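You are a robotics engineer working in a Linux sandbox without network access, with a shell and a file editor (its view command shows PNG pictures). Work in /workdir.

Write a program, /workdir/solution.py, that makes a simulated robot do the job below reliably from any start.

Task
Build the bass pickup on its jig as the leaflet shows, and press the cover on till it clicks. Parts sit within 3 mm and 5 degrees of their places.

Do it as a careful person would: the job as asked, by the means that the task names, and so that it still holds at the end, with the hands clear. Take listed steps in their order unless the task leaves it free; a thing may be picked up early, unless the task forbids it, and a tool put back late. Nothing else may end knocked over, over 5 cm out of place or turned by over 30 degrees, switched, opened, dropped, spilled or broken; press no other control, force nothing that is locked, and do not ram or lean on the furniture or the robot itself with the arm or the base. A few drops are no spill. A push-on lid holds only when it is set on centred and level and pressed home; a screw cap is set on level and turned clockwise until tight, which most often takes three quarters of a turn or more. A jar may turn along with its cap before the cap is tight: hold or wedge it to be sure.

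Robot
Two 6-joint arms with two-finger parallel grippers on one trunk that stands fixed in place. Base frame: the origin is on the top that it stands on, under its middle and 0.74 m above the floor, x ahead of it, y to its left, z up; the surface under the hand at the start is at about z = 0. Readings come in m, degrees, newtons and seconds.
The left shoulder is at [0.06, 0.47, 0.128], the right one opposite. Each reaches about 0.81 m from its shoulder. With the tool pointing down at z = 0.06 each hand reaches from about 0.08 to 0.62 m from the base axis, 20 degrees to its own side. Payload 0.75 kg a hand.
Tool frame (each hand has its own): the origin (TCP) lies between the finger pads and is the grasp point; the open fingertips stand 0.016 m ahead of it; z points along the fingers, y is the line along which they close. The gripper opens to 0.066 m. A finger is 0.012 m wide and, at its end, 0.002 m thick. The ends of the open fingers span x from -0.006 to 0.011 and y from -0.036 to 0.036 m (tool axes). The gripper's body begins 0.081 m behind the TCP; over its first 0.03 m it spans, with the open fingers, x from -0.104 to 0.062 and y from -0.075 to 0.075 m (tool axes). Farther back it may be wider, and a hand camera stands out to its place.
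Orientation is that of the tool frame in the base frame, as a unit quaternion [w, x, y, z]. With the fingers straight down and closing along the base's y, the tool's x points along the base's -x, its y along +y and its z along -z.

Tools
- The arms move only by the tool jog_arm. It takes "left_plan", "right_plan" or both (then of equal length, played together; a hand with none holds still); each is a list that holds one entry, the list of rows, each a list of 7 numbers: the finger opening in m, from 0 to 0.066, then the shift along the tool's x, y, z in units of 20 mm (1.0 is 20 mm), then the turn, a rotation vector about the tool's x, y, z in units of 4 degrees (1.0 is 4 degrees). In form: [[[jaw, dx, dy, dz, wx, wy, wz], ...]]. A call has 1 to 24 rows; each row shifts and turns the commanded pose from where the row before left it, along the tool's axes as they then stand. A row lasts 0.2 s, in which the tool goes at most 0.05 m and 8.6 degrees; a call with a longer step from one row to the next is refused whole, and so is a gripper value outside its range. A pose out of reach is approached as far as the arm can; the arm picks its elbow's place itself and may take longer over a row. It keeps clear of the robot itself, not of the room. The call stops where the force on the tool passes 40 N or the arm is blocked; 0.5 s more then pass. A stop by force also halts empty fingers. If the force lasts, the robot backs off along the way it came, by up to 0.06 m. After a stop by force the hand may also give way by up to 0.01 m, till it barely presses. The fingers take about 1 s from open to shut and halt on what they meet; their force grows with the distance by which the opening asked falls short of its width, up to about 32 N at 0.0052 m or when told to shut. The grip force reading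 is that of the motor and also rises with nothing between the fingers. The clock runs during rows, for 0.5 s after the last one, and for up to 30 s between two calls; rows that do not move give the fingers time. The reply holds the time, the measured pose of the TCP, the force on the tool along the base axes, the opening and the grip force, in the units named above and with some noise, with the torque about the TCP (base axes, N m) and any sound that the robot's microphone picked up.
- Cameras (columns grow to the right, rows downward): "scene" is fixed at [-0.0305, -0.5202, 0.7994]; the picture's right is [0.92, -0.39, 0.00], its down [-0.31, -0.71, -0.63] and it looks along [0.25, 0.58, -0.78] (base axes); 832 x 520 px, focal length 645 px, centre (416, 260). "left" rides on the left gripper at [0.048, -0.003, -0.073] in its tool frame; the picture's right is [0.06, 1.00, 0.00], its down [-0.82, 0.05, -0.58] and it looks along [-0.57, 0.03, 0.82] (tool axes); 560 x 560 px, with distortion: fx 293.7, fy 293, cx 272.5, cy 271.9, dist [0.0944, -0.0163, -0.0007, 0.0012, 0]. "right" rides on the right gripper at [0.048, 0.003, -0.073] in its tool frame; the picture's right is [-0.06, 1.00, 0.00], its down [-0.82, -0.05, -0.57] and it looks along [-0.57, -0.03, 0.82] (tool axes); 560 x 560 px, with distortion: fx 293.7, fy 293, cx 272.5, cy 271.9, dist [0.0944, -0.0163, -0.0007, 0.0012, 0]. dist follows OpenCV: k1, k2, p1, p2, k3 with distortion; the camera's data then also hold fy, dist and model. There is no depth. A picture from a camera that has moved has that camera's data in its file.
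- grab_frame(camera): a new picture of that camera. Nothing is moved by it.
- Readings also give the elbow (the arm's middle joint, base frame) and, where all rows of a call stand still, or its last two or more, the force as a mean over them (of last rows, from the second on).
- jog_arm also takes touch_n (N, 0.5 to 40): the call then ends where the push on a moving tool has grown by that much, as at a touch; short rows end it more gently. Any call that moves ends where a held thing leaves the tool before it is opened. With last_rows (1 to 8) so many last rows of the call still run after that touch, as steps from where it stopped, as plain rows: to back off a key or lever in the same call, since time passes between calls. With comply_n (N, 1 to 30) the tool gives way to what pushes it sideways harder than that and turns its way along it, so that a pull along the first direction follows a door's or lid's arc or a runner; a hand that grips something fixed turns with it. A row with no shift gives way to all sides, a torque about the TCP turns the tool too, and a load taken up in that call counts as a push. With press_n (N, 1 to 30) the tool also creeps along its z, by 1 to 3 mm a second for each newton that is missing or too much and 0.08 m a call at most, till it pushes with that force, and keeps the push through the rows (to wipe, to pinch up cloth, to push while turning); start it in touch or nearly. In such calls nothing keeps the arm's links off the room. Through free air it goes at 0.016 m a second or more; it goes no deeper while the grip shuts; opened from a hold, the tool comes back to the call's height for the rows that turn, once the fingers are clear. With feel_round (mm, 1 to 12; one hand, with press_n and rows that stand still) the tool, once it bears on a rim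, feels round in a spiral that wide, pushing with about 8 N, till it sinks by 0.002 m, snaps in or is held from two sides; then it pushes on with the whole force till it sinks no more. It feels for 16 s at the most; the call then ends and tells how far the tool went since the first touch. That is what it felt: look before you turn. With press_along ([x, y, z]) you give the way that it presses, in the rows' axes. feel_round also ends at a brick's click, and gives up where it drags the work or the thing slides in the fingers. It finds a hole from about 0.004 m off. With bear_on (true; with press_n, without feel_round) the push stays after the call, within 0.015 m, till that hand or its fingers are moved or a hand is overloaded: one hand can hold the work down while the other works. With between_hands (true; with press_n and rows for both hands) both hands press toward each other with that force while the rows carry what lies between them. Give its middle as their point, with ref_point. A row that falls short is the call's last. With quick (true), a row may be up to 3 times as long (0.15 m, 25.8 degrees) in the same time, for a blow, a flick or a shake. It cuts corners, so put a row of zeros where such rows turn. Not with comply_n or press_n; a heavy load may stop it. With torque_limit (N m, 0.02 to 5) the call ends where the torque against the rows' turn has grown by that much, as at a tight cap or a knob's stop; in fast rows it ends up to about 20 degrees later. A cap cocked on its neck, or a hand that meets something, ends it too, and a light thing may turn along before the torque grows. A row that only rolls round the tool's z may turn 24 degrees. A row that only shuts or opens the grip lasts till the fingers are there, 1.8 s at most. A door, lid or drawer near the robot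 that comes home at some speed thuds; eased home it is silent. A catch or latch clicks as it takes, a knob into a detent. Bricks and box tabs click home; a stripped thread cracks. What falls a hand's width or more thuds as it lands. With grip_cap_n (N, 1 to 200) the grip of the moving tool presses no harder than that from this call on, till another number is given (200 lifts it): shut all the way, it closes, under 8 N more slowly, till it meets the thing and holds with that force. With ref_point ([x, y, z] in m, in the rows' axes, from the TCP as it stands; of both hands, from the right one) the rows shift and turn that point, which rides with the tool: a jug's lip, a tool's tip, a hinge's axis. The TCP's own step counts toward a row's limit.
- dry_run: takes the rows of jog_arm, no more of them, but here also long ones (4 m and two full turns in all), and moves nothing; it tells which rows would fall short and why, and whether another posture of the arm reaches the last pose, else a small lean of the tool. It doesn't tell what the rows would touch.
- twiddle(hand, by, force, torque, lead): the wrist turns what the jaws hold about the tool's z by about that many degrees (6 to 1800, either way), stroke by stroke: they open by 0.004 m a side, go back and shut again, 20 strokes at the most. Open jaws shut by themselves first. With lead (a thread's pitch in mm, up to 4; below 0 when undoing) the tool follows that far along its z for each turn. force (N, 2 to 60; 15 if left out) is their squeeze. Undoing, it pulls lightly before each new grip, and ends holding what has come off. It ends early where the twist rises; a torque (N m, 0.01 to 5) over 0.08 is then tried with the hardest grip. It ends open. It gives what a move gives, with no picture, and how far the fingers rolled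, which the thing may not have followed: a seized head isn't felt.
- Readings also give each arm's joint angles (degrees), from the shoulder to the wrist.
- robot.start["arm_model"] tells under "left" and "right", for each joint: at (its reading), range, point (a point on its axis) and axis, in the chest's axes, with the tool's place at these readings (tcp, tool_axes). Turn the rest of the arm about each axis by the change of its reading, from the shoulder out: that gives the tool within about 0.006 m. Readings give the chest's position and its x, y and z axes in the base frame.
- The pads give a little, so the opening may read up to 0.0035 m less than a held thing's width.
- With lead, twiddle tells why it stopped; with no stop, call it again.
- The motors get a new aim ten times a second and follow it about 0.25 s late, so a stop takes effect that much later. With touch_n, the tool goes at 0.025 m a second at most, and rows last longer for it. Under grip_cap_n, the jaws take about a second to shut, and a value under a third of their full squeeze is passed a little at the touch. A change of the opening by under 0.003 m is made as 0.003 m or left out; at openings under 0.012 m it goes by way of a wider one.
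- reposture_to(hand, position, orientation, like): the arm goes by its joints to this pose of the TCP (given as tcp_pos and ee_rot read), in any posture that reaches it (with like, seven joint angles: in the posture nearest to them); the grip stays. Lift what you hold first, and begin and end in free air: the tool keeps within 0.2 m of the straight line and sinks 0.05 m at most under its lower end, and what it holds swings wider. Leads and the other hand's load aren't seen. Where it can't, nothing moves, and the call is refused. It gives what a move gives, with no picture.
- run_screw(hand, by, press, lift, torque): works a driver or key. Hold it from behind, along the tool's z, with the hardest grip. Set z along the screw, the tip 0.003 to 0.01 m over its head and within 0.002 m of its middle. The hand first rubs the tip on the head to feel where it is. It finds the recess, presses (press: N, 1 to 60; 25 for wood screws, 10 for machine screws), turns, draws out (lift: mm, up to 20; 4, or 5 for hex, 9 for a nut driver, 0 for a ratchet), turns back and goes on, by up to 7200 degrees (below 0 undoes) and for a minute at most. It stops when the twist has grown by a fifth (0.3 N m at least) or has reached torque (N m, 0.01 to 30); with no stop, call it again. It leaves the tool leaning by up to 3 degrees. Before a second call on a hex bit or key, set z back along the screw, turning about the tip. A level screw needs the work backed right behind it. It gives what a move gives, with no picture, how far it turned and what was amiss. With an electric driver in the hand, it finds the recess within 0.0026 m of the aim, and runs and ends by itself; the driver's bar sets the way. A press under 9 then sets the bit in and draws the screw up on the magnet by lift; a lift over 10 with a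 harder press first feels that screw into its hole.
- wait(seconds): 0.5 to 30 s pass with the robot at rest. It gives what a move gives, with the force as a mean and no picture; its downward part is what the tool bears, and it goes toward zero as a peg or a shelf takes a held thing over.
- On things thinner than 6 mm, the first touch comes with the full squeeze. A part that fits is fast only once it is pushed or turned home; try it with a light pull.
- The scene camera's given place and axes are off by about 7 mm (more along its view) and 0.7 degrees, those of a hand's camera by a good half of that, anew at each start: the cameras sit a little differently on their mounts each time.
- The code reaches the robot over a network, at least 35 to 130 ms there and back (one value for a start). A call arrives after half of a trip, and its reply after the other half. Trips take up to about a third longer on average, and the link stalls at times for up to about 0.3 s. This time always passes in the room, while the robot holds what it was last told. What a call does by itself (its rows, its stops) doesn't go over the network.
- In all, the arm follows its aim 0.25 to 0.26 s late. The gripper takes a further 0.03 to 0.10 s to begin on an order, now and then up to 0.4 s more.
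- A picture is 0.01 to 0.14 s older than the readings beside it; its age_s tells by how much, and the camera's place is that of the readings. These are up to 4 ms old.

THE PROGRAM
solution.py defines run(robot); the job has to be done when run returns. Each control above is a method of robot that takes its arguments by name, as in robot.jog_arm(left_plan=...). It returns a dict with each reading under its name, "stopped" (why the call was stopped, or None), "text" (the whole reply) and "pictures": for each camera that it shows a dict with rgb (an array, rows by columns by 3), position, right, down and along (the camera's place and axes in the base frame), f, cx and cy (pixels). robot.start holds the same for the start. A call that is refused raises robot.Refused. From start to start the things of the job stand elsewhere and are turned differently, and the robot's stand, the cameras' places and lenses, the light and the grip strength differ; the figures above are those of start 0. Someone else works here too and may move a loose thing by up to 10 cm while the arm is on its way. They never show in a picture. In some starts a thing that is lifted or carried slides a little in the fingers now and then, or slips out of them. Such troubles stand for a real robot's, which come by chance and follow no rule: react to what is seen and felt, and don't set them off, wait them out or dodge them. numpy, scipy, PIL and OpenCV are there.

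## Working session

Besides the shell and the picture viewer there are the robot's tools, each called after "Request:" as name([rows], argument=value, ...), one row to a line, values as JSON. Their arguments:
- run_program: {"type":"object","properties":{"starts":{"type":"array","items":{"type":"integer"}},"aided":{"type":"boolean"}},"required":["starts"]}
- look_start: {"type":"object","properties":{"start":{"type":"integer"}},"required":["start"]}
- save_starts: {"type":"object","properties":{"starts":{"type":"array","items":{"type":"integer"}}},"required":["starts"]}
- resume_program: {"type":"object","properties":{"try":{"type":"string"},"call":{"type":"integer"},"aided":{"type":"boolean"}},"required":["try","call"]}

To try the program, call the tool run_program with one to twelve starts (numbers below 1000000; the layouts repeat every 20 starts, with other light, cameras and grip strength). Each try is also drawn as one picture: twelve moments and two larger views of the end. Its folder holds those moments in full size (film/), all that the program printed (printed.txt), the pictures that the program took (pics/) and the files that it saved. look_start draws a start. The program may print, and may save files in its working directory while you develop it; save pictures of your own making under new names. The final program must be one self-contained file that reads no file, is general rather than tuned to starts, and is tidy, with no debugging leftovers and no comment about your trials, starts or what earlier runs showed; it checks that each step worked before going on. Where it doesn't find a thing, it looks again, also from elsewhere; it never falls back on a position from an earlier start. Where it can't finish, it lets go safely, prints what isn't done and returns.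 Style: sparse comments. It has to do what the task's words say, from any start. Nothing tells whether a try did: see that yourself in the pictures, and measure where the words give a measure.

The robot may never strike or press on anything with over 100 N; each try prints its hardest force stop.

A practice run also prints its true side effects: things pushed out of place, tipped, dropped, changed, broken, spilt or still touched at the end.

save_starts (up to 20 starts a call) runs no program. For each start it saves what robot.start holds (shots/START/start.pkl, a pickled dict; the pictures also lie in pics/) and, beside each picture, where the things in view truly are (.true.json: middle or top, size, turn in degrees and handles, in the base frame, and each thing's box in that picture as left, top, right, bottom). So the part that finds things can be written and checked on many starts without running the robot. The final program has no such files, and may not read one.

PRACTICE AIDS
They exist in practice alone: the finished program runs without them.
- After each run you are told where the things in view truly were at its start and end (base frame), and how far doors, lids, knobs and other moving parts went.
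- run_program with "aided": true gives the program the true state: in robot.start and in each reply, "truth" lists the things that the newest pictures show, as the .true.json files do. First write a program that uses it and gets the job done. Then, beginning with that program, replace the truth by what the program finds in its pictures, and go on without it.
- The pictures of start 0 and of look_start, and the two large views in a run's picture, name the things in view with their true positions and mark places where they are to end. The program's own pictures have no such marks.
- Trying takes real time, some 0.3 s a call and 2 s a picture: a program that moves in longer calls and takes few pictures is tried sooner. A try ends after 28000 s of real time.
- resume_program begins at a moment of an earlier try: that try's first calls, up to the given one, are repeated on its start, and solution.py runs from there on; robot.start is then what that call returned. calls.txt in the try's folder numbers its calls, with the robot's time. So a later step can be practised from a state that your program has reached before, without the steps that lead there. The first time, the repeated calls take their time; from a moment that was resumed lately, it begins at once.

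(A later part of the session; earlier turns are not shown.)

```bash
cd /workdir/dev && ./mk && wc -l s_*.py ../solution.py && cat mk
```

```text
1902 ../solution.py
   210 s_arm.py
    49 s_cal.py
   192 s_find.py
   197 s_fit.py
    76 s_geo.py
   626 s_job.py
    71 s_kin.py
   281 s_plan.py
   155 s_shapes.py
  1902 ../solution.py
  3759 total
#!/bin/bash
cd /workdir/dev; python build.py $1 s_plan.py s_find.py s_job.py && python -m py_compile ../solution.py && wc -l ../solution.py
```

```bash
cd /workdir/dev && cat s_job.py | head -520
```

```text
from s_find import *
# ---- the job

COVER_FOOT = 1.9
FLAT = np.array([1, 1, 0, 0, 0, 1])
SEATS = [("baseplate", 0, 0, 0), ("magnet", 0, 0, FLOOR)] + [("coil", x, 0, LEDGE) for x in ROWS[::-1]]
SEATS += [("pole", x, y, FLOOR) for x in ROWS for y in HOLES] + [("cover", 0, 0, COVER_FOOT)]
SEATS = [Part(kind, pose((x, y, JIG_TOP + z))) for kind, x, y, z in SEATS]
SURVEY = {"left": [(20, 20, 0), (-60, 80, 25), (100, 110, -15), (-50, 230, 0), (90, 260, -15)],
          "right": [(20, -20, 0), (100, -110, 15), (-70, -110, -25), (-70, -220, 0), (100, -240, 15), (-60, -320, 0), (70, -340, -15)]}
OUTSKIRTS = [(205, 270, 0), (-150, 170, 0), (20, 360, 0), (170, 40, 0)]
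SPOTS = [(x, y) for x in range(-65, 125, 20) for y in range(-240, 250, 20)]
SCENERY = [((-55, -55, 0), (55, 55, 70)), ((-80, 365, 0), (165, 575, 40)), ((-80, -575, 0), (165, -365, 40))]


class Lost(Trouble):
    """A part is not where it was thought to be."""

    def __init__(self, part):
        super().__init__("the %s is not where it should be" % part.kind)
        self.part = part


def likeliest(part, T, like):
    """Of the poses in which the part looks as at T, the one turned least from another pose."""
    return max(likenesses(part, T), key=lambda other: np.trace(other[:3, :3].T @ like[:3, :3]))


def misfit(part, seat):
    """How far a part is from a seat: aside and above in mm, and turned in degrees."""
    d, R = part.centre - seat.centre, likeliest(part, part.T, seat.T)[:3, :3]
    return np.hypot(*d[:2]), d[2], max(angle(R[:, k], np.eye(3)[k]) for k in ((2,) if part.kind == "pole" else (1, 2)))


def sits(part, seat):
    aside, above, turned = misfit(part, seat)
    above = max(above - 3, min(above, 0)) if part.kind == "cover" else above
    return part.kind == seat.kind and aside < 2.2 and abs(above) < 1.5 and turned < (6 if part.kind == "pole" else 3)


class Job:
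    def __init__(self, robot):
        self.robot, self.arms = robot, [Arm(robot, side) for side in ("left", "right")]
        self.parts, self.leaflet, self.trunk, self.shunned = [], LEAFLET_PLACE, None, []
        self.held = self.hold = self.grasped = self.home = None
        self.troubles, self.presses, self.begun, self.clicked = 0, 0, False, False

    @property
    def busy(self):
        return min(self.arms, key=lambda arm: arm.parked)

    def occupant(self, seat):
        return next((part for part in self.parts if part.kind == seat.kind and sits(part, seat)), None)

    def loose(self):
        return [part for part in self.parts if not any(sits(part, seat) for seat in SEATS if seat.kind == part.kind)]

    def room(self, but=None):
        return Room([part for part in self.parts if part not in (but, self.held)], self.leaflet, self.trunk)

    # ---- planning

    def seat_goals(self, part, seat):
        """The ways to set a part on a seat; a little tipped will do where the arm can't manage it level."""
        tips = (0,) if part.kind == "pole" else (0, -2.5, 2.5)
        return [(14.0 * bool(tip), T @ pose(R=rot("y", tip)), ENTRY[part.kind][1]) for T in likenesses(part, seat.T) for tip in tips]

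    def spot_goals(self, part, lie, arms, cost=0.0):
        """Free places on the board, easy for one of these arms, where a part may be put down in the attitude lie."""
        room, places = self.room(part), []
        corners = apply(pose(R=lie), part.half * list(itertools.product((-1, -0.5, 0, 0.5, 1), np.linspace(-1, 1, 9), (-1, 1))))
        relaid = part.kind == "pole" and abs(lie[2, 2]) < 0.7
        for spot in sorted(SPOTS, key=lambda spot: np.linalg.norm(spot - part.centre[:2]) + 0.5 * np.hypot(*spot)):
            at = np.r_[spot, BOARD_TOP - corners[:, 2].min()]
            if any(np.linalg.norm(at - other) < 35 for other in [T[:3, 3] for _, T in places] + [part.centre]):
                continue
            if room.beside(np.r_[spot, BOARD_TOP + 1][None], 0) < 24 or min(awkward(arm, hand_at(at, outward(arm, at))) for arm in arms) > 0.6:
                continue
            for yaw in range(0, 360, 30):
                P, T = apply(pose(at, rot("z", yaw)), corners), pose(at, rot("z", yaw) @ lie)
                if (ground(P) == BOARD_TOP).all() and room.beside(P * [1, 1, 0] + UP * (BOARD_TOP + 1), 0) > 12:
                    extra = erecting(self.arms, room, T) if relaid else 0.0
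                    places += [(cost + extra, T)] if extra < 2.5 else []
            if len(places) > 40:
                break
        if part.kind != "pole":
            return [(cost, T @ pose(-UP * part.half[2]), 0.5) for cost, T in places]
        # A pole that is let go leaning by less than 20 degrees rocks upright
        leans = (0,) if relaid or part.upright else (0, -9, 9, -15, 15)
        return [(cost + (lean / 11) ** 2, T @ pose(UP * abs(lean) / 20, rot("x", flip + lean)) @ pose(-UP * part.half[2]), 0.5)
                for cost, T in places for flip in (0, 180) for lean in leans]

    def cheapest(self, parts, goals_of, limit):
        best = None
        for part in parts:
            goals = goals_of(part)
            plan = plan_move(self.arms, self.room(part), part, goals, self.shunned, best[1].cost - 1.0 if best else limit) if goals else None
            best = (part, plan, goals) if plan else best
        return best

    def choose(self, seat):
        """The next move toward filling a seat, if there is one: the part, the plan, and the goals that it serves."""
        loose = sorted(self.loose(), key=lambda part: np.linalg.norm(part.centre - [40, self.busy.chain.shoulder[1] / 4, 0]))
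        wanted = [part for part in loose if part.kind == seat.kind]
        standing, lying = [part for part in wanted if part.upright], [part for part in wanted if not part.upright]
        direct = self.cheapest(standing, lambda part: self.seat_goals(part, seat), 14)
        if direct and direct[1].cost < 4:
            return direct
        model = Part(seat.kind, seat.T)
        costs = [seating(arm, self.room(), model, self.seat_goals(model, seat)) for arm in self.arms]
        arms = [arm for arm, cost in zip(self.arms, costs) if cost < min(costs) + 1]

        def moved(part):
            return self.spot_goals(part, part.lie, arms)

        return (self.cheapest([part for part in standing if not part.staged], moved, direct[1].cost - 1 - min(costs) if direct else 14) or direct
                or self.cheapest(lying * (seat.kind == "pole"), lambda part: self.spot_goals(part, np.eye(3), arms), 9)
                or self.cheapest(lying, moved, 14) or self.cheapest(standing, lambda part: self.seat_goals(part, seat), 40))

    # ---- getting about and looking

    def go(self, arm, T, jaw=None):
        """Takes a hand to a pose, over everything that stands about."""
        for other in self.arms:
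            if other is not arm and not other.parked:
                self.park(other)
        room, start, path = self.room(), arm.pose, []
        hanging = [(3.8, y * arm.jaw / 2, 16) for y in (-1, 1)]
        if self.held:
            hanging += list(apply(self.hold, self.held.half * list(itertools.product((-1, 1), (-1.3, 1.3), (0, 2)))))
        if np.linalg.norm(gap(T, start) * [1, 1, 0, 60, 60, 60]) > 8 or not arm.synced:
            ends = [raised(P, max(0, room.top + 14 - apply(P, hanging)[:, 2].min())) for P in (start, T)]
            if not arm.synced:
                arm.move(ends[0], mm=12, free=False)
                arm.sync()
            for back, up in ((0, 0), (0, 35), (-35, 35), (0, 90), (-70, 70)):
                path = [nudge(P, np.r_[back, 0, up, 0, 0, 0]) for P in ends]
                if self.passable(arm, room, ends[0], *path, ends[1]):
                    break
            path = [P for P, Q in zip([ends[0], *path, ends[1]], [start, ends[0], path[0], path[1]]) if np.linalg.norm(gap(P, Q)) > 2e-3]
            path = path[:-1] if path and np.allclose(path[-1], T) else path
        arm.parked = False
        arm.move(*path, T, mm=25 if self.held else 35)
        if jaw is not None and jaw != arm.jaw:
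            arm.grip(jaw)

    def passable(self, arm, room, *poses):
        corners = [arm.joints_for(T) for T in poses]
        return all(q is not None for q in corners) and all(
            room.clearance(arm.cal.model(q)[0], arm.jaw) > 3 for a, b in zip(corners, corners[1:]) if (a != b).any() for q in arm.route(a, b)[:-1])

    def parking(self, arm):
        at = arm.chain.shoulder * [1, 0.9, 0] + [260, 0, 230] + arm.cal.x[:3]
        return hand_at(at, outward(arm, at))

    def park(self, arm):
        self.go(arm, self.parking(arm))
        arm.parked = True

    def look(self, arm, tries=1):
        if self.held:
            self.held.T = arm.pose @ self.hold
        return arm.look(blockers(self.parts)[1:], tries)

    def find_jig(self, arm):
        """Finds the board by the jig's red stripe, and returns views of the arm's side of it."""
        side = np.sign(arm.chain.shoulder[1])
        for x, y, heading in ((205, 10, 90), (200, 70, 90), (260, 40, 110), (200, -40, 80), (260, 140, 50)):
            arm.cal, arm.offset, arm.parked = Calibration(arm.chain, np.zeros(3)), np.zeros(6), False
            arm.move(hand_at((x, y * side, 200), -heading * side))
            view, best = arm.picture(), (0.65, None, None)
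            arm.find_fingers(view)
            arm.mask_fingers(view)
            view.T = arm.pose @ arm.mount
            for middle in stripe_places(view):
                arm.cal = Calibration(arm.chain, np.r_[-middle - [37.4, 0], 0])
                score = arm.locate(view, shape=STRIPE) and arm.locate(view, tries=16)
                best = max(best, (score, arm.cal, arm.offset), key=lambda option: option[0])
                if score > 0.8:
                    break
            if best[1]:
                _, arm.cal, arm.offset = best
                self.trunk = arm.cal.x[:2].copy()
                views = self.survey(arm, SURVEY[arm.side][:2])
                if all(view.located > 0.6 for view in views):
                    return views + self.survey(arm, SURVEY[arm.side][2:])
        raise Trouble("the jig was not found")

    def survey(self, arm, targets, distance=150):
        views = []
        for x, y, twist in targets:
            T = viewpoint(arm, self.room(), (x, y, BOARD_TOP), distance, twist)[1]
            if T is not None:
                self.go(arm, T, 66)
                views.append(self.look(arm, 4))
        return views

    def take_stock(self, views, levels, low=(-230, -420), high=(300, 350)):
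        """Adds the parts that these views show to the list."""
        for kind, place in RESTS.items():
            if all(part.kind != kind for part in self.parts):
                part = Part(kind, pose(place))
                if self.confirm(views, part, 10.0):
                    self.parts.append(part)
        for seat in self.undone() if len(levels) > 2 else ():
            part, over = Part(seat.kind, seat.T), best_views(views, seat.centre)
            missing = sum(other.kind == seat.kind for other in self.parts) < COUNTS[seat.kind]
            if missing and len(over) > 1 and self.inspect(over, part, seat) and part.score > 0.62:
                self.parts.append(part)
        trunk = pose(np.r_[self.trunk, 0])
        scenery = [(self.leaflet, *LEAFLET.boxes[0])] + [(trunk, *box) for box in SCENERY]
        for part in sorted(detect(views, self.parts, scenery, low, high, levels), key=lambda part: -part.score):
            if part.score > 0.6 or sum(other.kind == part.kind for other in self.parts) < COUNTS[part.kind]:
                part.lay(part.T)
                self.parts = [other for other in self.parts if other.kind != "pole" or not overlap(other, part)] + [part]
        log("STOCK", [(p.kind, np.round(p.centre).astype(int).tolist(), "" if p.upright else "lying", round(float(p.score), 2)) for p in self.loose()])  #DBG

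    def confirm(self, views, part, reach=6.0):
        """Measures a part where it is thought to be, and tells whether it is there."""
        found = measure(views, part, blockers(self.parts, part), reach)
        seen = Part(part.kind, found.T)
        log("  see", part.kind, found.score, found.count, gap(found.T, part.T) * DEG)  #DBG
        if found.score < (0.4 if part.shape is LYING_POLE else 0.5) or found.score < 0.65 and not colour_fits(best_views(views, seen.centre), seen):
            return False
        part.lay(found.T)
        part.score = found.score
        return True

    def search(self, round_about=None):
        """Looks for missing parts near a point, or everywhere from new places."""
        shift = np.random.default_rng(len(self.shunned) + self.troubles).uniform(-30, 30, 3)
        if round_about is None:
            views = []
            for arm in sorted(self.arms, key=lambda arm: arm.parked):
                outskirts = np.array(OUTSKIRTS) * [1, np.sign(arm.chain.shoulder[1]), 1]
                views += self.survey(arm, np.vstack([SURVEY[arm.side], outskirts]) + shift)
            self.parts = [part for part in self.parts if part not in self.loose() or self.confirm(views, part)]
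            self.take_stock(views, LEVELS, (-280, -480), (340, 450))
        else:
            x, y = round_about[:2]
            arm = min(self.arms, key=lambda arm: arm.parked + viewpoint(arm, self.room(), (x, y, BOARD_TOP), 150)[0])
            views = self.survey(arm, [(x + dx, y + dy, shift[2]) for dx, dy in ((0, 0), (50, 50), (-50, 50), (-50, -50), (50, -50))])
            self.take_stock(views, LEVELS, (x - 140, y - 140), (x + 140, y + 140))

    # ---- handling a part

    def take(self, part, plan, goals):
        """Grips and lifts a part, unless a closer look shows that the plan no longer suits it."""
        arm, planned = plan.arm, part.T
        over = max(T[2, 3] for T, _, _ in part.blocks()) + 5 - apply(part.T @ inv(plan.hold), TIP)[2]
        for height in (HOVER, min(over, 20)):
            self.go(arm, raised(part.T @ inv(plan.hold), height), 66 if height == HOVER else None)
            if not self.confirm([self.look(arm)], part, 12.0 if height == HOVER else 8.0):
                raise Lost(part)
            if np.linalg.norm(gap(part.T, planned) * [1, 1, 1, 45, 45, 45]) > (10 if part.shape is LYING_POLE else 4):
                return False
            if height == HOVER:
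                arm.grip(plan.opening)
        for attempt in range(4):
            tool, home = part.T @ inv(plan.hold), part.T
            arm.move(tool, mm=6)
            arm.settle(tool, 1.4, 0.9, 5)
            arm.grip(0)
            miss = apply(inv(arm.pose), apply(tool, TIP)) - TIP
            tilt = rotvec(arm.pose[:3, :3].T @ tool[:3, :3])[1]
            log("  grip", part.kind, arm.width, miss)  #DBG
            if not -3.8 < arm.width - 2 * part.stance()[1][0] < 2.5:
                self.shunned.append((arm.side, tool))
                raise Lost(part)
            self.held, self.grasped, self.home = part, None, home
            self.hold = pose(TIP + miss * [1, 0, 1], turn([0, tilt, 0])) @ pose(-TIP) @ plan.hold
            self.watch(arm)
            depth = max(T[2, 3] for T, _, _ in part.blocks()) - apply(arm.pose, TIP)[2]
            if (depth > 2 or part.kind == "baseplate") and self.way_down(arm, goals)[0] is not None:
                self.shunned.append((arm.side, tool))
                arm.move(raised(tool, 8), mm=6, rest=0, free=False)
                return True
            arm.grip(plan.opening)
            self.held = None
            part.lay(nudge(home, gap(part.T, home) * FLAT))
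        self.shunned.append((arm.side, tool))
        raise Trouble("the %s could not be gripped well" % part.kind)

    def holding(self, arm):
        return self.held is not None and arm.width > 2 * self.held.stance()[1][0] - 4.5

    def watch(self, arm):
        """Looks at the held part and measures how it sits in the fingers, where it may slide down or swing."""
        part, view = self.held, self.look(arm)
        if not self.holding(arm):
            raise Trouble("the %s slipped out" % part.kind)
        bare, shape, tool, others = copy.copy(view), part.shape, arm.pose, blockers(self.parts, part)[1:]
        if part.kind == "pole":
            bare.free, shape = view.whole, WHOLE_POLE
        fresh, pads = self.grasped is None, apply(tool, TIP - 3 * UP)
        before = tool @ (self.hold if fresh else self.grasped)

        def attempt(slide, swing):
            T = raised(pose(pads) @ pose(R=turn(tool[:3, 1] * np.radians(swing))) @ pose(-pads) @ before, -slide)
            loose = np.array([np.r_[UP * (0.2 if fresh else 2), 0, 0, 0], np.r_[cross(tool[:3, 1], T[:3, 3] - pads), tool[:3, 1]] * 0.04])
            cov = np.linalg.inv(turned(spread([1 if fresh else 0.2, 0.4, 0.2], [1.5, 0.5, 1]), tool[:3, :3]))
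            return fit(bare, shape, T, np.linalg.inv(cov + loose.T @ loose), 6, others)

        best = first = attempt(0, 0)
        for swings, good, margin in (((0,), 0.85, 0.05), ((-9, 9, -20, 20), 0.58 if part.kind == "pole" else 0.72, 0.1)):
            if best.score < good and not fresh:
                found = max((attempt(slide, swing) for slide in (0, 3, 6, 9, -3, -6) for swing in swings), key=lambda found: found.score)
                best = found if found.score > best.score + margin else best
        log("  held", part.kind, first.score, best.score, best.count, gap(inv(tool) @ best.T, inv(tool) @ before) * DEG)  #DBG
        note_item(view, shape, best.T)  #DBG
        if best.score > 0.45:
            self.hold, part.T = inv(tool) @ best.T, best.T
        if fresh or best is not first:
            self.grasped = self.hold
        return view

    def seat_shift(self, view, seat):
        """How the part that bears a seat stands off its own place."""
        bearers = [other for other in SEATS[:SEATS.index(seat)] if other.kind == "baseplate" or other.kind == "coil" and seat.kind == "pole"]
        if not bearers:
            return pose()
        place = min(bearers, key=lambda other: abs(other.T[0, 3] - seat.T[0, 3]))
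        bearer = self.occupant(place)
        found = fit(view, bearer.shape, bearer.T, spread([0.4, 0.4, 0.1], [0.1, 0.1, 0.15]), 4, blockers(self.parts, bearer))
        note_item(view, bearer.shape, found.T)  #DBG
        d = gap(likeliest(bearer, found.T if found.score > 0.5 and found.count > 50 else bearer.T, place.T), place.T)
        if found.score > 0.7 and found.count > 120:
            bearer.T = nudge(place.T, d * FLAT)
        log("  bearer", found.score, found.count, d * DEG)  #DBG
        return nudge(place.T, d * FLAT) @ inv(place.T)

    def lower(self, arm, goal, stop, enough):
        """Lowers the held part toward its goal, and hops on where it catches. Tells whether it got low enough."""
        tool, steer, hop, hops = goal @ inv(self.hold), np.zeros(2), [], 0
        d, stop = gap(arm.pose @ self.hold, goal), min(stop, enough - 1.0)
        while hops < 6:
            before, level = d[2], stop - 0.6 if d[2] < stop + 5 else d[2] - 4.2
            arm.move(*hop, nudge(tool, np.r_[steer, level, 0, 0, 0]), mm=3.5 if hop else 2.5, rest=0, free=False)
            d, hop = gap(arm.pose @ self.hold, goal), []
            log("  lower", d * DEG, steer, arm.reply[arm.side + "_force"])  #DBG
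            if d[2] < stop + 0.9 or d[2] < enough and before - d[2] < 0.8:
                break
            if d[2] >= enough and (before - d[2] < 0.8 or d[2] - level > 2.0):
                steer, hops = steer - 0.35 * d[:2], hops + 1
                hop = [nudge(tool, np.r_[steer, d[2] + 2.2, 0, 0, 0])]
        return d[2] < enough

    def way_down(self, arm, goals, preferred=None):
        """The goal that the held part can best be set on, and the height at which the fingers stop."""
        goals = [(cost + 2 * (T is not preferred), T, top + 0.7) for cost, T, top in goals]
        return landing(arm, self.room(), self.held, self.hold, goals)[1:]

    def put(self, arm, goals, seat=None):
        """Sets the held part down on a seat or a free place and lets go."""
        part, shift, goal = self.held, pose(), None
        entry, highest = ENTRY[part.kind] if seat else (2.0, 0.5)
        ends = [(0, y * (part.half[1] - 4), 0) for y in (-1, 1)] if part.upright and seat else [(0, 0, 0)]
        for attempt, yaw in enumerate((0, 0, 0, 0.4, -0.4, 0.8, -0.8)):
            goal, stop = self.way_down(arm, [(cost, T, top + 0.6) for cost, T, top in goals], goal)
            if goal is None:
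                raise Trouble("the %s can't be set down as it is held" % part.kind)
            self.go(arm, raised(shift @ goal @ inv(self.hold), entry + (4.5 if attempt else 16)))
            view = self.watch(arm)
            if not attempt:
                continue
            shift = self.seat_shift(view, seat) if seat else shift
            aim = nudge(shift @ goal, np.r_[0, 0, 0, 0, 0, np.radians(yaw)])
            arm.settle(raised(aim @ inv(self.hold), entry + 2), 0.8 if seat else 2.0, 2.0, 4, apply(self.hold, ends))
            enough = min(max(stop + 1.5, highest), entry - 1.6) if seat else stop + 1.5
            down = self.lower(arm, aim, stop, enough)
            self.watch(arm)
            d = apply(arm.pose @ self.hold, ends) - apply(aim, ends)
            log("  before release", down, gap(arm.pose @ self.hold, aim) * DEG, d[:, 2])  #DBG
            if d[:, 2].max() < enough + 0.8 * down and (np.hypot(*d.mean(0)[:2]) < 2.5 or not seat):
                break
            arm.move(raised(arm.pose, max(entry + 3 - d[:, 2].min(), 2)), mm=4, rest=0, free=False)
        else:
            raise Trouble("the %s would not go in" % part.kind)
        arm.grip(2 * part.stance()[1][0] + 7)
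        self.held, part.pressed = None, False
        part.lay(shift @ goal if seat else raised(part.T, -d[0, 2]))
        if part.kind == "pole" and part.upright and not seat:
            part.T = pose(part.T[:3, 3] * [1, 1, 0] + UP * ground(part.T[:3, 3]))

    def set_aside(self, arm):
        """Puts the held part down where it came from or on a free place."""
        part = self.held
        self.watch(arm)
        goals = self.spot_goals(part, part.lie, [arm]) + self.spot_goals(part, part.T[:3, :3], [arm], 4.0)
        self.put(arm, goals + [(0.0, self.home, 0.5)] * int(self.home[2, 3] < JIG_TOP - 1))

    def withdraw(self, arm):
        """Draws the empty hand straight up."""
        tool = arm.pose
        rise = min(HOVER - 4, self.room().top + HOVER - apply(tool, TIP)[2])
        if rise > 3:
            arm.move(raised(tool, rise / 3), raised(tool, rise), mm=12, free=False)
        arm.grip(66)

    def both_sides(self, point):
        return self.survey(self.busy, [(*point[:2], twist) for twist in (-50, 50)], 85)

    def check(self, part, seat):
        """Inspects a part at its seat, from two sides where one look leaves doubt."""
        if part.kind == "magnet" or not self.inspect([self.look(self.busy)], part, seat, doubtful=True):
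            if not self.inspect(self.both_sides(seat.centre), part, seat):
                raise Lost(part)

    def inspect(self, views, part, seat, doubtful=False):
        """Measures how far down a part has gone at its seat, and tells whether it is there."""
        place, others = likeliest(part, seat.T, part.T), blockers(self.parts, part)
        seated = nudge(place, gap(part.T, place) * FLAT)
        prior = spread(*{"pole": ([0.3, 0.3, 1], 1), "magnet": ([0.6, 1.2, 0.15], [2, 1, 1])}.get(part.kind, ([0.5, 0.5, 1], [3, 3, 1])))
        fits = [fit(views, part.shape, raised(seated, z), prior, 6, others) for z in np.arange(0, ENTRY[part.kind][0], 2.5)]
        found = max(fits, key=lambda found: found.score + 0.08 * (found is fits[0]))
        log("  inspect", part.kind, found.score, found.count, gap(found.T, place) * DEG, np.array([f.score for f in fits]))  #DBG
        for view in views:  #DBG
            note_item(view, part.shape, found.T)  #DBG
        seen = Part(part.kind, found.T)
        if found.score < 0.55 or not colour_fits(views, seen) or doubtful and not sits(seen, seat):
            return False
        part.T, part.score = found.T, found.score
        if sits(part, seat) and part.kind != "cover":
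            prior = spread([0.5, 0.5 + (part.kind == "magnet"), 0.1], [0.1, 0.1, 1])
            part.T = nudge(place, gap(fit(views, part.shape, seated, prior, 4, others).T, place) * FLAT)
        return True

    def toucher(self, poses, room=None):
        """Of these poses for shut fingers, the easiest and the arm for it."""
        options = [(angle(T[:3, 2], -UP) / 5 + arm.parked + twisted(arm, T) + awkward(arm, T), arm, T)
                   for T in poses if room is None or room.clearance(T, 0) > 1 for arm in self.arms]
        cost, arm, T = min(options, key=lambda option: option[0], default=(np.inf, None, None))
        if cost == np.inf:
            raise Trouble("a part is out of reach")
        if arm.parked or np.linalg.norm(gap(T, arm.pose) * [1, 1, 0, 100, 100, 100]) > 30:
            self.go(arm, raised(T, HOVER), 66)
            self.look(arm)
        self.go(arm, raised(T, 14), 0)
        arm.settle(raised(T, 4), 1.0, 1.5)
        return arm, T

    def press(self, part, force, along=0.0):
        """Presses straight down on a part with shut fingers, and returns the arm that did it."""
        point = apply(part.T, (0, along, 2 * part.half[2]))
        arm, T = self.toucher([hand_at(point, *lean) for lean in itertools.product((90, 270), (0, -8, 8, -16, 16), (0, -5, 5, -10, 10, -16, 16))])
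        arm.heard = ""
        arm.move(raised(T, -2), mm=2, rest=0, free=False)
        arm.send([arm.command] * 14, press_n=force, press_along=(-T[2, :3]).tolist())
        log("  press", gap(arm.pose, T) * DEG, arm.reply[arm.side + "_force"])  #DBG
        arm.command, arm.synced, part.pressed = arm.command_for(arm.q, arm.q), False, True
        self.go(arm, raised(T, HOVER - 4), 66)
        return arm

    def drag(self, part):
        """Draws a part away from what leaves no room for a finger beside it. Tells whether there was such a thing."""
        room, (F, half) = self.room(part), part.stance()
        left, right = (room.beside(apply(F, [(x, y * half[1], 1) for y in (-0.6, 0, 0.6)]), 0) for x in (-half[0], half[0]))
        if min(left, right) > 8 or abs(right - left) < 4:
            return False
        way = F[:3, 0] * [1, 1, 0] * np.clip((right - left) / 2, -9, 9)
        # A corner of the fingertips hooks into a hole of a coil; other parts go by friction
        point = apply(F, (0, HOLES[1] * (part.kind == "coil"), 2 * half[2]))
        heading = np.degrees(np.arctan2(F[1, 1], F[0, 1]))
        poses = [hand_at(point, *lean) for lean in itertools.product((heading, heading + 180), (-22, 22), (0, -8, 8, -16, 16))]
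        arm, T = self.toucher([nudge(T, np.r_[T[:2, 0] * np.sign(T[2, 0]) * 2.3, 0, 0, 0, 0]) for T in poses], room)
        arm.move(raised(T, -1.5), mm=2, rest=0, free=False)
        log("  hooked", gap(arm.pose, T) * DEG, way)  #DBG
        arm.move(nudge(T, np.r_[way * 1.25 - 1.5 * UP, 0, 0, 0]), mm=2, free=False)
        part.T = nudge(part.T, np.r_[way, 0, 0, 0])
        self.withdraw(arm)
        if not self.confirm([self.look(arm)], part, 16.0):
            raise Lost(part)
        return True

    def topple(self, arm, part, face):
        """Pushes a coil that stands on its edge over with one finger, so that this face comes up."""
        way, F = -face * unit(part.T[:3, 2] * [1, 1, 0]), part.stance()[0]
        tool = arm.pose
        arm.grip(66)
        arm.move(nudge(tool, np.r_[way * 40, 0, 0, 0]), mm=4, free=False)
        part.T = pose(F[:3, 3] + way * 17, F[:3, :3])
        self.withdraw(arm)

    # ---- the steps

    def advance(self, seat):
        """Makes one move toward filling a seat."""
        wanted = [part for part in self.loose() if part.kind == seat.kind]
        if not wanted:
            self.search()
            if self.undone()[:1] == [seat] and all(part.kind != seat.kind for part in self.loose()):
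                raise Trouble("no %s is to be found" % seat.kind)
            return
        for part in wanted:
            if misfit(part, seat)[0] < 2.5 and part.upright and not part.pressed:
                self.press(part, 4)
                return self.check(part, seat)
        choice = self.choose(seat)
        if not choice and any(self.drag(part) for part in wanted):
            return
        near = [part for part in self.loose() if any(0 < np.linalg.norm(part.centre - other.centre) < 60 for other in wanted)]
        choice = choice or self.cheapest(near, lambda part: self.spot_goals(part, part.lie, self.arms), 10)
        if not choice:
            raise Lost(wanted[0])
        part, plan, goals = choice
        arm, final = plan.arm, sits(Part(part.kind, plan.goal), seat)
        log("PLAN", SEATS.index(seat), part.kind, part.centre, arm.side, plan.cost, "to", plan.goal[:3, 3], "hold", np.degrees(rotvec(plan.hold[:3, :3] @ DOWN)))  #DBG
        face = np.sign(part.T[:2, 2] @ (part.centre[:2] - [25, 0]))
        if not self.take(part, plan, goals):
            return
        self.put(arm, goals, seat if final else None)
        part.staged = True
        if part.kind == "coil" and not part.upright:
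            self.topple(arm, part, face)
        else:
            self.withdraw(arm)
        if final:
            self.check(part, seat)
        elif not self.confirm([self.look(arm)], part, 16.0):
            raise Lost(part)
```

```bash
cd /workdir/dev && sed -n 520,640p s_job.py; cat s_arm.py
```

```text
            raise Lost(part)
        if sits(part, seat) or not final:
            self.shunned.pop()

    def review(self):
        """Checks from two sides that the coils and poles are home."""
        views = self.both_sides((0, 0))
        for seat in SEATS[2:-1]:
            if not self.inspect(views, self.occupant(seat), seat, doubtful=True):
                self.check(self.occupant(seat), seat)

    def close(self, cover):
        """Presses the cover, and tells whether it clicked."""
        arm = self.press(cover, 30, (0, 0, 19, -19)[self.presses % 4])
        self.presses += 1
        self.clicked = "snap" in arm.heard or "click" in arm.heard
        self.check(cover, SEATS[-1])
        if not self.clicked:
            raise Trouble("the cover did not click")

    def recover(self, trouble):
        """Frees the hand after a step that went wrong, and looks for what has gone astray."""
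        arm, missing = self.busy, getattr(trouble, "part", None)
        if self.holding(arm):
            self.set_aside(arm)
        elif self.held:
            missing, self.held.T, self.held = self.held, arm.pose @ self.hold, None
        elif arm.jaw == 0:
            arm.grip(min(arm.width + 12, 66))
        self.withdraw(arm)
        if missing in self.parts:
            self.parts.remove(missing)
            self.search(missing.centre)

    def begin(self):
        """Finds the board with each hand in turn and takes stock of the parts."""
        left, right = self.arms
        for arm in self.arms:
            arm.sync()
        left.move(self.parking(left))
        left.parked = True
        views = self.find_jig(right)
        self.park(right)
        views += self.find_jig(left)
        self.leaflet = find_leaflet(views)
        self.take_stock(views, LEVELS[:2])
        self.begun = True

    def undone(self):
        return [seat for seat in SEATS if not self.occupant(seat)]

    def work(self):
        """Goes through the leaflet's steps, trying again where one fails."""
        for arm in self.arms:
            arm.find_fingers(View(self.robot.start["pictures"][arm.side]))
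        trouble, reviewed = None, False
        for _ in range(70):
            undone = self.undone()
            if self.clicked or self.troubles > 8:
                break
            try:
                if not self.begun:
                    self.begin()
                elif trouble:
                    self.recover(trouble)
                elif not undone:
                    self.close(self.occupant(SEATS[-1]))
                elif undone[0].kind == "cover" and not reviewed:
                    self.review()
                    reviewed = self.undone() == undone
                else:
                    self.advance(undone[0])
                trouble = None
            except Trouble as error:
                trouble, self.troubles = error, self.troubles + 1
                log("TROUBLE", error)  #DBG

    def leave(self):
        """Puts down whatever is still held and takes both hands away."""
        arm = self.busy
        if self.holding(arm):
            try:
                self.set_aside(arm)
            except Trouble:
                arm.grip(min(arm.width + 12, 66))
            self.withdraw(arm)
        self.held = None
        if not arm.parked and self.trunk is not None:
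            self.park(arm)


def run(robot):
    robot = Timed(robot)  #DBG
    job = Job(robot)
    for stage in (job.work, job.leave):
        try:
            stage()
        except Exception as error:
            print("Stopped:", error)
            import traceback; log(traceback.format_exc())  #DBG
    missing = [seat.kind for seat in job.undone()]
    if missing or not job.clicked:
        faults = ["%d of %d %s not in place" % (missing.count(kind), count, kind) for kind, count in COUNTS.items() if kind in missing]
        print("Not done:", ", ".join(faults + ["cover not clicked on"] * (not job.clicked)))
    else:
        print("The pickup is built and its cover has clicked on.")
    robot.report(); dump()  #DBG
from s_cal import *
from s_shapes import *
from dbg import *  #DBG
# ---- arms

WAIST_LIMIT = np.radians(76.6)
SAG = np.radians([0, -1.7, -1.8, 0, 0, 0])
FRICTION = np.radians([0.3, 0.52, 0.33, 0.15, 0.15, 0.2])


class Trouble(Exception):
    """A step that went wrong and may be tried again."""


def lever(p):
    """Takes a nudge about the point p to the same motion about the origin."""
    A = np.eye(6)
    A[:3, 3:] = cross(p, np.eye(3)).T
    return A


class Arm:
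    """One arm with its camera. Poses are those of the tool in the board frame."""

    def __init__(self, robot, side):
        self.robot, self.side, self.chain = robot, side, Chain(robot.start, side)
        self.mount = inv(self.chain.tool) @ View(robot.start["pictures"][side]).read
        self.cal, self.offset, self.heard = Calibration(self.chain, np.zeros(3)), np.zeros(6), ""
        self.read(robot.start)
        self.lag = np.c_[SAG, FRICTION, np.zeros(6)]
        self.lag_cov = np.tile(np.diag(np.radians([0.3, 0.15, 0.1]) ** 2), (6, 1, 1))
        self.jaw, self.command, self.synced, self.parked = 66.0, self.command_for(self.q, self.q), False, False

    def read(self, reply):
        w, x, y, z = reply[self.side + "_ee_rot"]
        T = pose(np.array(reply[self.side + "_tcp_pos"]) * 1000.0, Rotation.from_quat([x, y, z, w]).as_matrix())
        rough = np.radians(reply[self.side + "_joint angles"])[self.chain.moving]
        exact = self.chain.solve(T, rough)
        self.q = rough if exact is None or np.abs(exact - rough).max() > 0.02 else exact
        self.width, self.reply = reply[self.side + "_grip_width"] * 1000.0, reply
        self.heard += str(reply.get("heard", ""))

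    def call(self, control, **arguments):
        try:
            self.read(control(**arguments))
        except self.robot.Refused as refusal:
            self.command, self.synced = self.q.copy(), False
            raise Trouble("a move was refused: %s" % refusal)

    @property
    def pose(self):
        return nudge(self.cal.model(self.q)[0], self.offset)

    def joints_for(self, T):
        return self.cal.readings(nudge(T, -self.offset), self.chain.zero * [1, 1, 1, 0, 1, 0])

    def sync(self):
        """Makes the commanded pose known again."""
        T = self.chain.forward(self.command)
        x, y, z, w = Rotation.from_matrix(T[:3, :3]).as_quat().tolist()
        like = np.zeros(7)
        like[self.chain.moving] = np.degrees(self.command)
        self.call(self.robot.reposture_to, hand=self.side, position=(T[:3, 3] / 1000).tolist(), orientation=[w, x, y, z], like=like.tolist())
        self.synced = True
        note_move(self, "sync")  #DBG

    def send(self, commands, **options):
        """Plays joint commands, one a row. Tells whether all of them ran."""
        rows, last = [], self.chain.forward(self.command)
        for q in commands:
            T = self.chain.forward(np.r_[min(q[0], WAIST_LIMIT), q[1:]])
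            step = inv(last) @ T
            rows.append([self.jaw / 1000, *(step[:3, 3] / 20).tolist(), *(np.degrees(rotvec(step[:3, :3])) / 4).tolist()])
            last = T
        for k in range(0, len(rows), 24):
            self.call(self.robot.jog_arm, **{self.side + "_plan": [rows[k:k + 24]]}, **options)
            reply, q = self.reply, commands[min(k + 23, len(rows) - 1)]
            self.command = np.r_[min(q[0], WAIST_LIMIT), q[1:]]
            note_move(self, options)  #DBG
            if reply["stopped"] or any("out of reach" in key for key in reply):
                log("STOP", self.side, reply["stopped"], [v for k, v in reply.items() if "out of reach" in k])  #DBG
                self.command, self.synced = self.q.copy(), False
                return False
        return True

    def glide(self, corners, mm=35.0, degrees=7.0, rest=1, **options):
        """Plays a path of joint commands in rows no longer than given."""
        commands, last = [], self.command
        for q in corners:
            d = gap(self.chain.forward(q), self.chain.forward(last))
            n = int(max(np.linalg.norm(d[:3]) / mm, np.degrees(np.linalg.norm(d[3:])) / degrees, np.degrees(np.abs(q - last).max()) / degrees)) + 1
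            commands += [last + (q - last) * (k + 1) / n for k in range(n)]
            last = q
        return self.send(commands + [last] * rest, **options)

    def command_for(self, q, coming_from):
        """The command that makes the joints come to rest at q against gravity and friction."""
        way = np.clip((q - coming_from) / np.radians(0.15), -1, 1)
        return q + (self.lag * np.c_[self.chain.load(q), way, np.ones(6)]).sum(1)

    def learn_lag(self, moved):
        """Refines sag and friction from a free move whose last stretch turned the joints so far."""
        terms = np.c_[self.chain.load(self.q), np.sign(moved), np.ones(6)]
        for j in np.flatnonzero(np.abs(moved) > np.radians(0.25)):
            h, P = terms[j], self.lag_cov[j]
            miss = self.command[j] - self.q[j] - h @ self.lag[j]
            gain = P @ h / (h @ P @ h + np.radians(0.17) ** 2)
            self.lag[j] += gain * np.clip(miss, -0.007, 0.007)
            P += np.diag([0, 0, np.radians(0.02) ** 2]) - np.outer(gain, h @ P)

    def route(self, start, end):
        """Joint readings along a way on which the wrist goes straight and the fingertips rise evenly."""
        ends = [self.chain.forward(q) for q in (start, end)]
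        a, b = (np.r_[apply(T, self.chain.wrist)[:2], apply(T, TIP)[2]] for T in ends)
        n = int(max(np.linalg.norm(b - a) / 30, np.degrees(np.abs(end - start).max()) / 6.5)) + 1
        way = []
        for t in np.arange(1, n + 1) / n:
            q = start + (end - start) * t
            R = self.chain.forward(q)[:3, :3]
            straight = self.chain.solve(pose(a + (b - a) * t - np.r_[R[:2] @ self.chain.wrist, R[2] @ TIP], R), q)
            way.append(q if straight is None else straight)
        return way

    def move(self, *poses, mm=35.0, rest=1, jaw=None, free=True):
        self.jaw = self.jaw if jaw is None else jaw
        commands, last = [], self.q
        for T in poses:
            commands += commands[-1:]
            goal = self.joints_for(T)
            if goal is None:
                raise Trouble("a pose is out of reach")
            for q in self.route(last, goal):
                commands.append(self.command_for(q, last))
                moved, last = q - last, q
        if not self.glide(commands, mm, rest=rest):
            raise Trouble("the %s arm was stopped" % self.side)
        if free:
            self.learn_lag(moved)

    def settle(self, T, side=0.8, height=1.0, tries=6, points=(TIP,)):
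        """Aims again until these points of the tool are near enough to where T has them."""
        for _ in range(tries):
            d = apply(T, points) - apply(self.pose, points)
            log("   settle", d.ravel())  #DBG
            if np.hypot(d[:, 0], d[:, 1]).max() < side and np.abs(d[:, 2]).max() < height:
                return True
            self.move(T, mm=6.0, rest=0)
        return False

    def grip(self, opening, **options):
        self.jaw = opening
        self.send([self.command] * 2, **options)

    def picture(self):
        view = View(self.robot.grab_frame(camera=self.side)["pictures"][self.side])
        note_picture(self, view)  #DBG
        return view

    def find_fingers(self, view):
        """Learns how the camera sits on its mount from the fingers' dark outline."""
        view, outline, shape, best = copy.copy(view), copy.copy(view), fingers_shape(self.width), None
        grey = view.img.max(2)
        outline.img = np.dstack([np.maximum(grey, 1.4 * np.percentile(grey[len(grey) // 2:], 25) + 5)] * 3)
        view.T = outline.T = self.mount
        ray = unit(TIP - self.mount[:3, 3])
        for depth in (0, -7, 7, -14, 14, -21, 21):
            for aside in (0, -5, 5):
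                found = fit(outline, shape, pose(), spread(6, 0.3), 25, start=pose(ray * depth + [0, aside, 0]))
                found = fit(view, shape, pose(), spread(6, 0.3), 4, start=found.T)
                best = found if best is None or found.score > best.score else best
            if best.score > 0.93:
                break
        log(self.side, "fingers", best.score, gap(inv(best.T) @ self.mount, self.mount) * DEG)  #DBG
        if best.score > 0.82:
            self.mount = inv(best.T) @ self.mount
        return best.score > 0.82

    def mask_fingers(self, view):
        hidden, view.whole = np.zeros_like(view.free), view.free.copy()
        for side in (-1, 1):
            for points in (FINGER, KNUCKLE):
                uv = view.pixels(apply(inv(self.mount), finger(points, side, self.width)))
                cv2.fillPoly(hidden, [np.round(np.clip(uv, -5000, 5000)).astype(np.int32)], 255)
        view.free[cv2.dilate(hidden, np.ones((7, 7), np.uint8)) > 0] = 0

    def locate(self, view, blockers=(), tries=1, shape=BOARD):
        """Finds where the picture was taken from by the board's edges, and learns from it. Returns how well they match."""
        tool, cov = self.cal.predict(self.q)
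        view.T, A = tool @ self.mount, lever(tool[:3, 3])
        cov = A @ cov @ A.T
        doubt = np.sqrt(np.trace(cov[3:, 3:])) * view.f
        rng, best = np.random.default_rng(0), None
        for k in range(tries):
            start = nudge(pose(), np.linalg.cholesky(cov) @ rng.normal(size=6) * (0.7 if k else 0))
            found = fit(view, shape, pose(), np.linalg.inv(cov), np.clip(3 * doubt, 5, 25), blockers, start)
            best = found if best is None or found.score * found.count > best.score * best.count else best
        good = best.score > 0.5 and best.count > 40
        if good:
            view.T = inv(best.T) @ view.T
            self.cal.learn(self.q, inv(best.T) @ tool, A.T @ best.info @ A)
        self.offset = gap(view.T @ inv(self.mount), self.cal.model(self.q)[0])
        log("  look", self.side, view.name, round(best.score, 2), best.count, gap(view.T @ inv(self.mount), tool) * DEG)  #DBG
        note_pose(view)  #DBG
        return best.score * good

    def look(self, blockers=(), tries=1):
        view = self.picture()
        self.mask_fingers(view)
        view.located = self.locate(view, blockers, tries)
        return view
```

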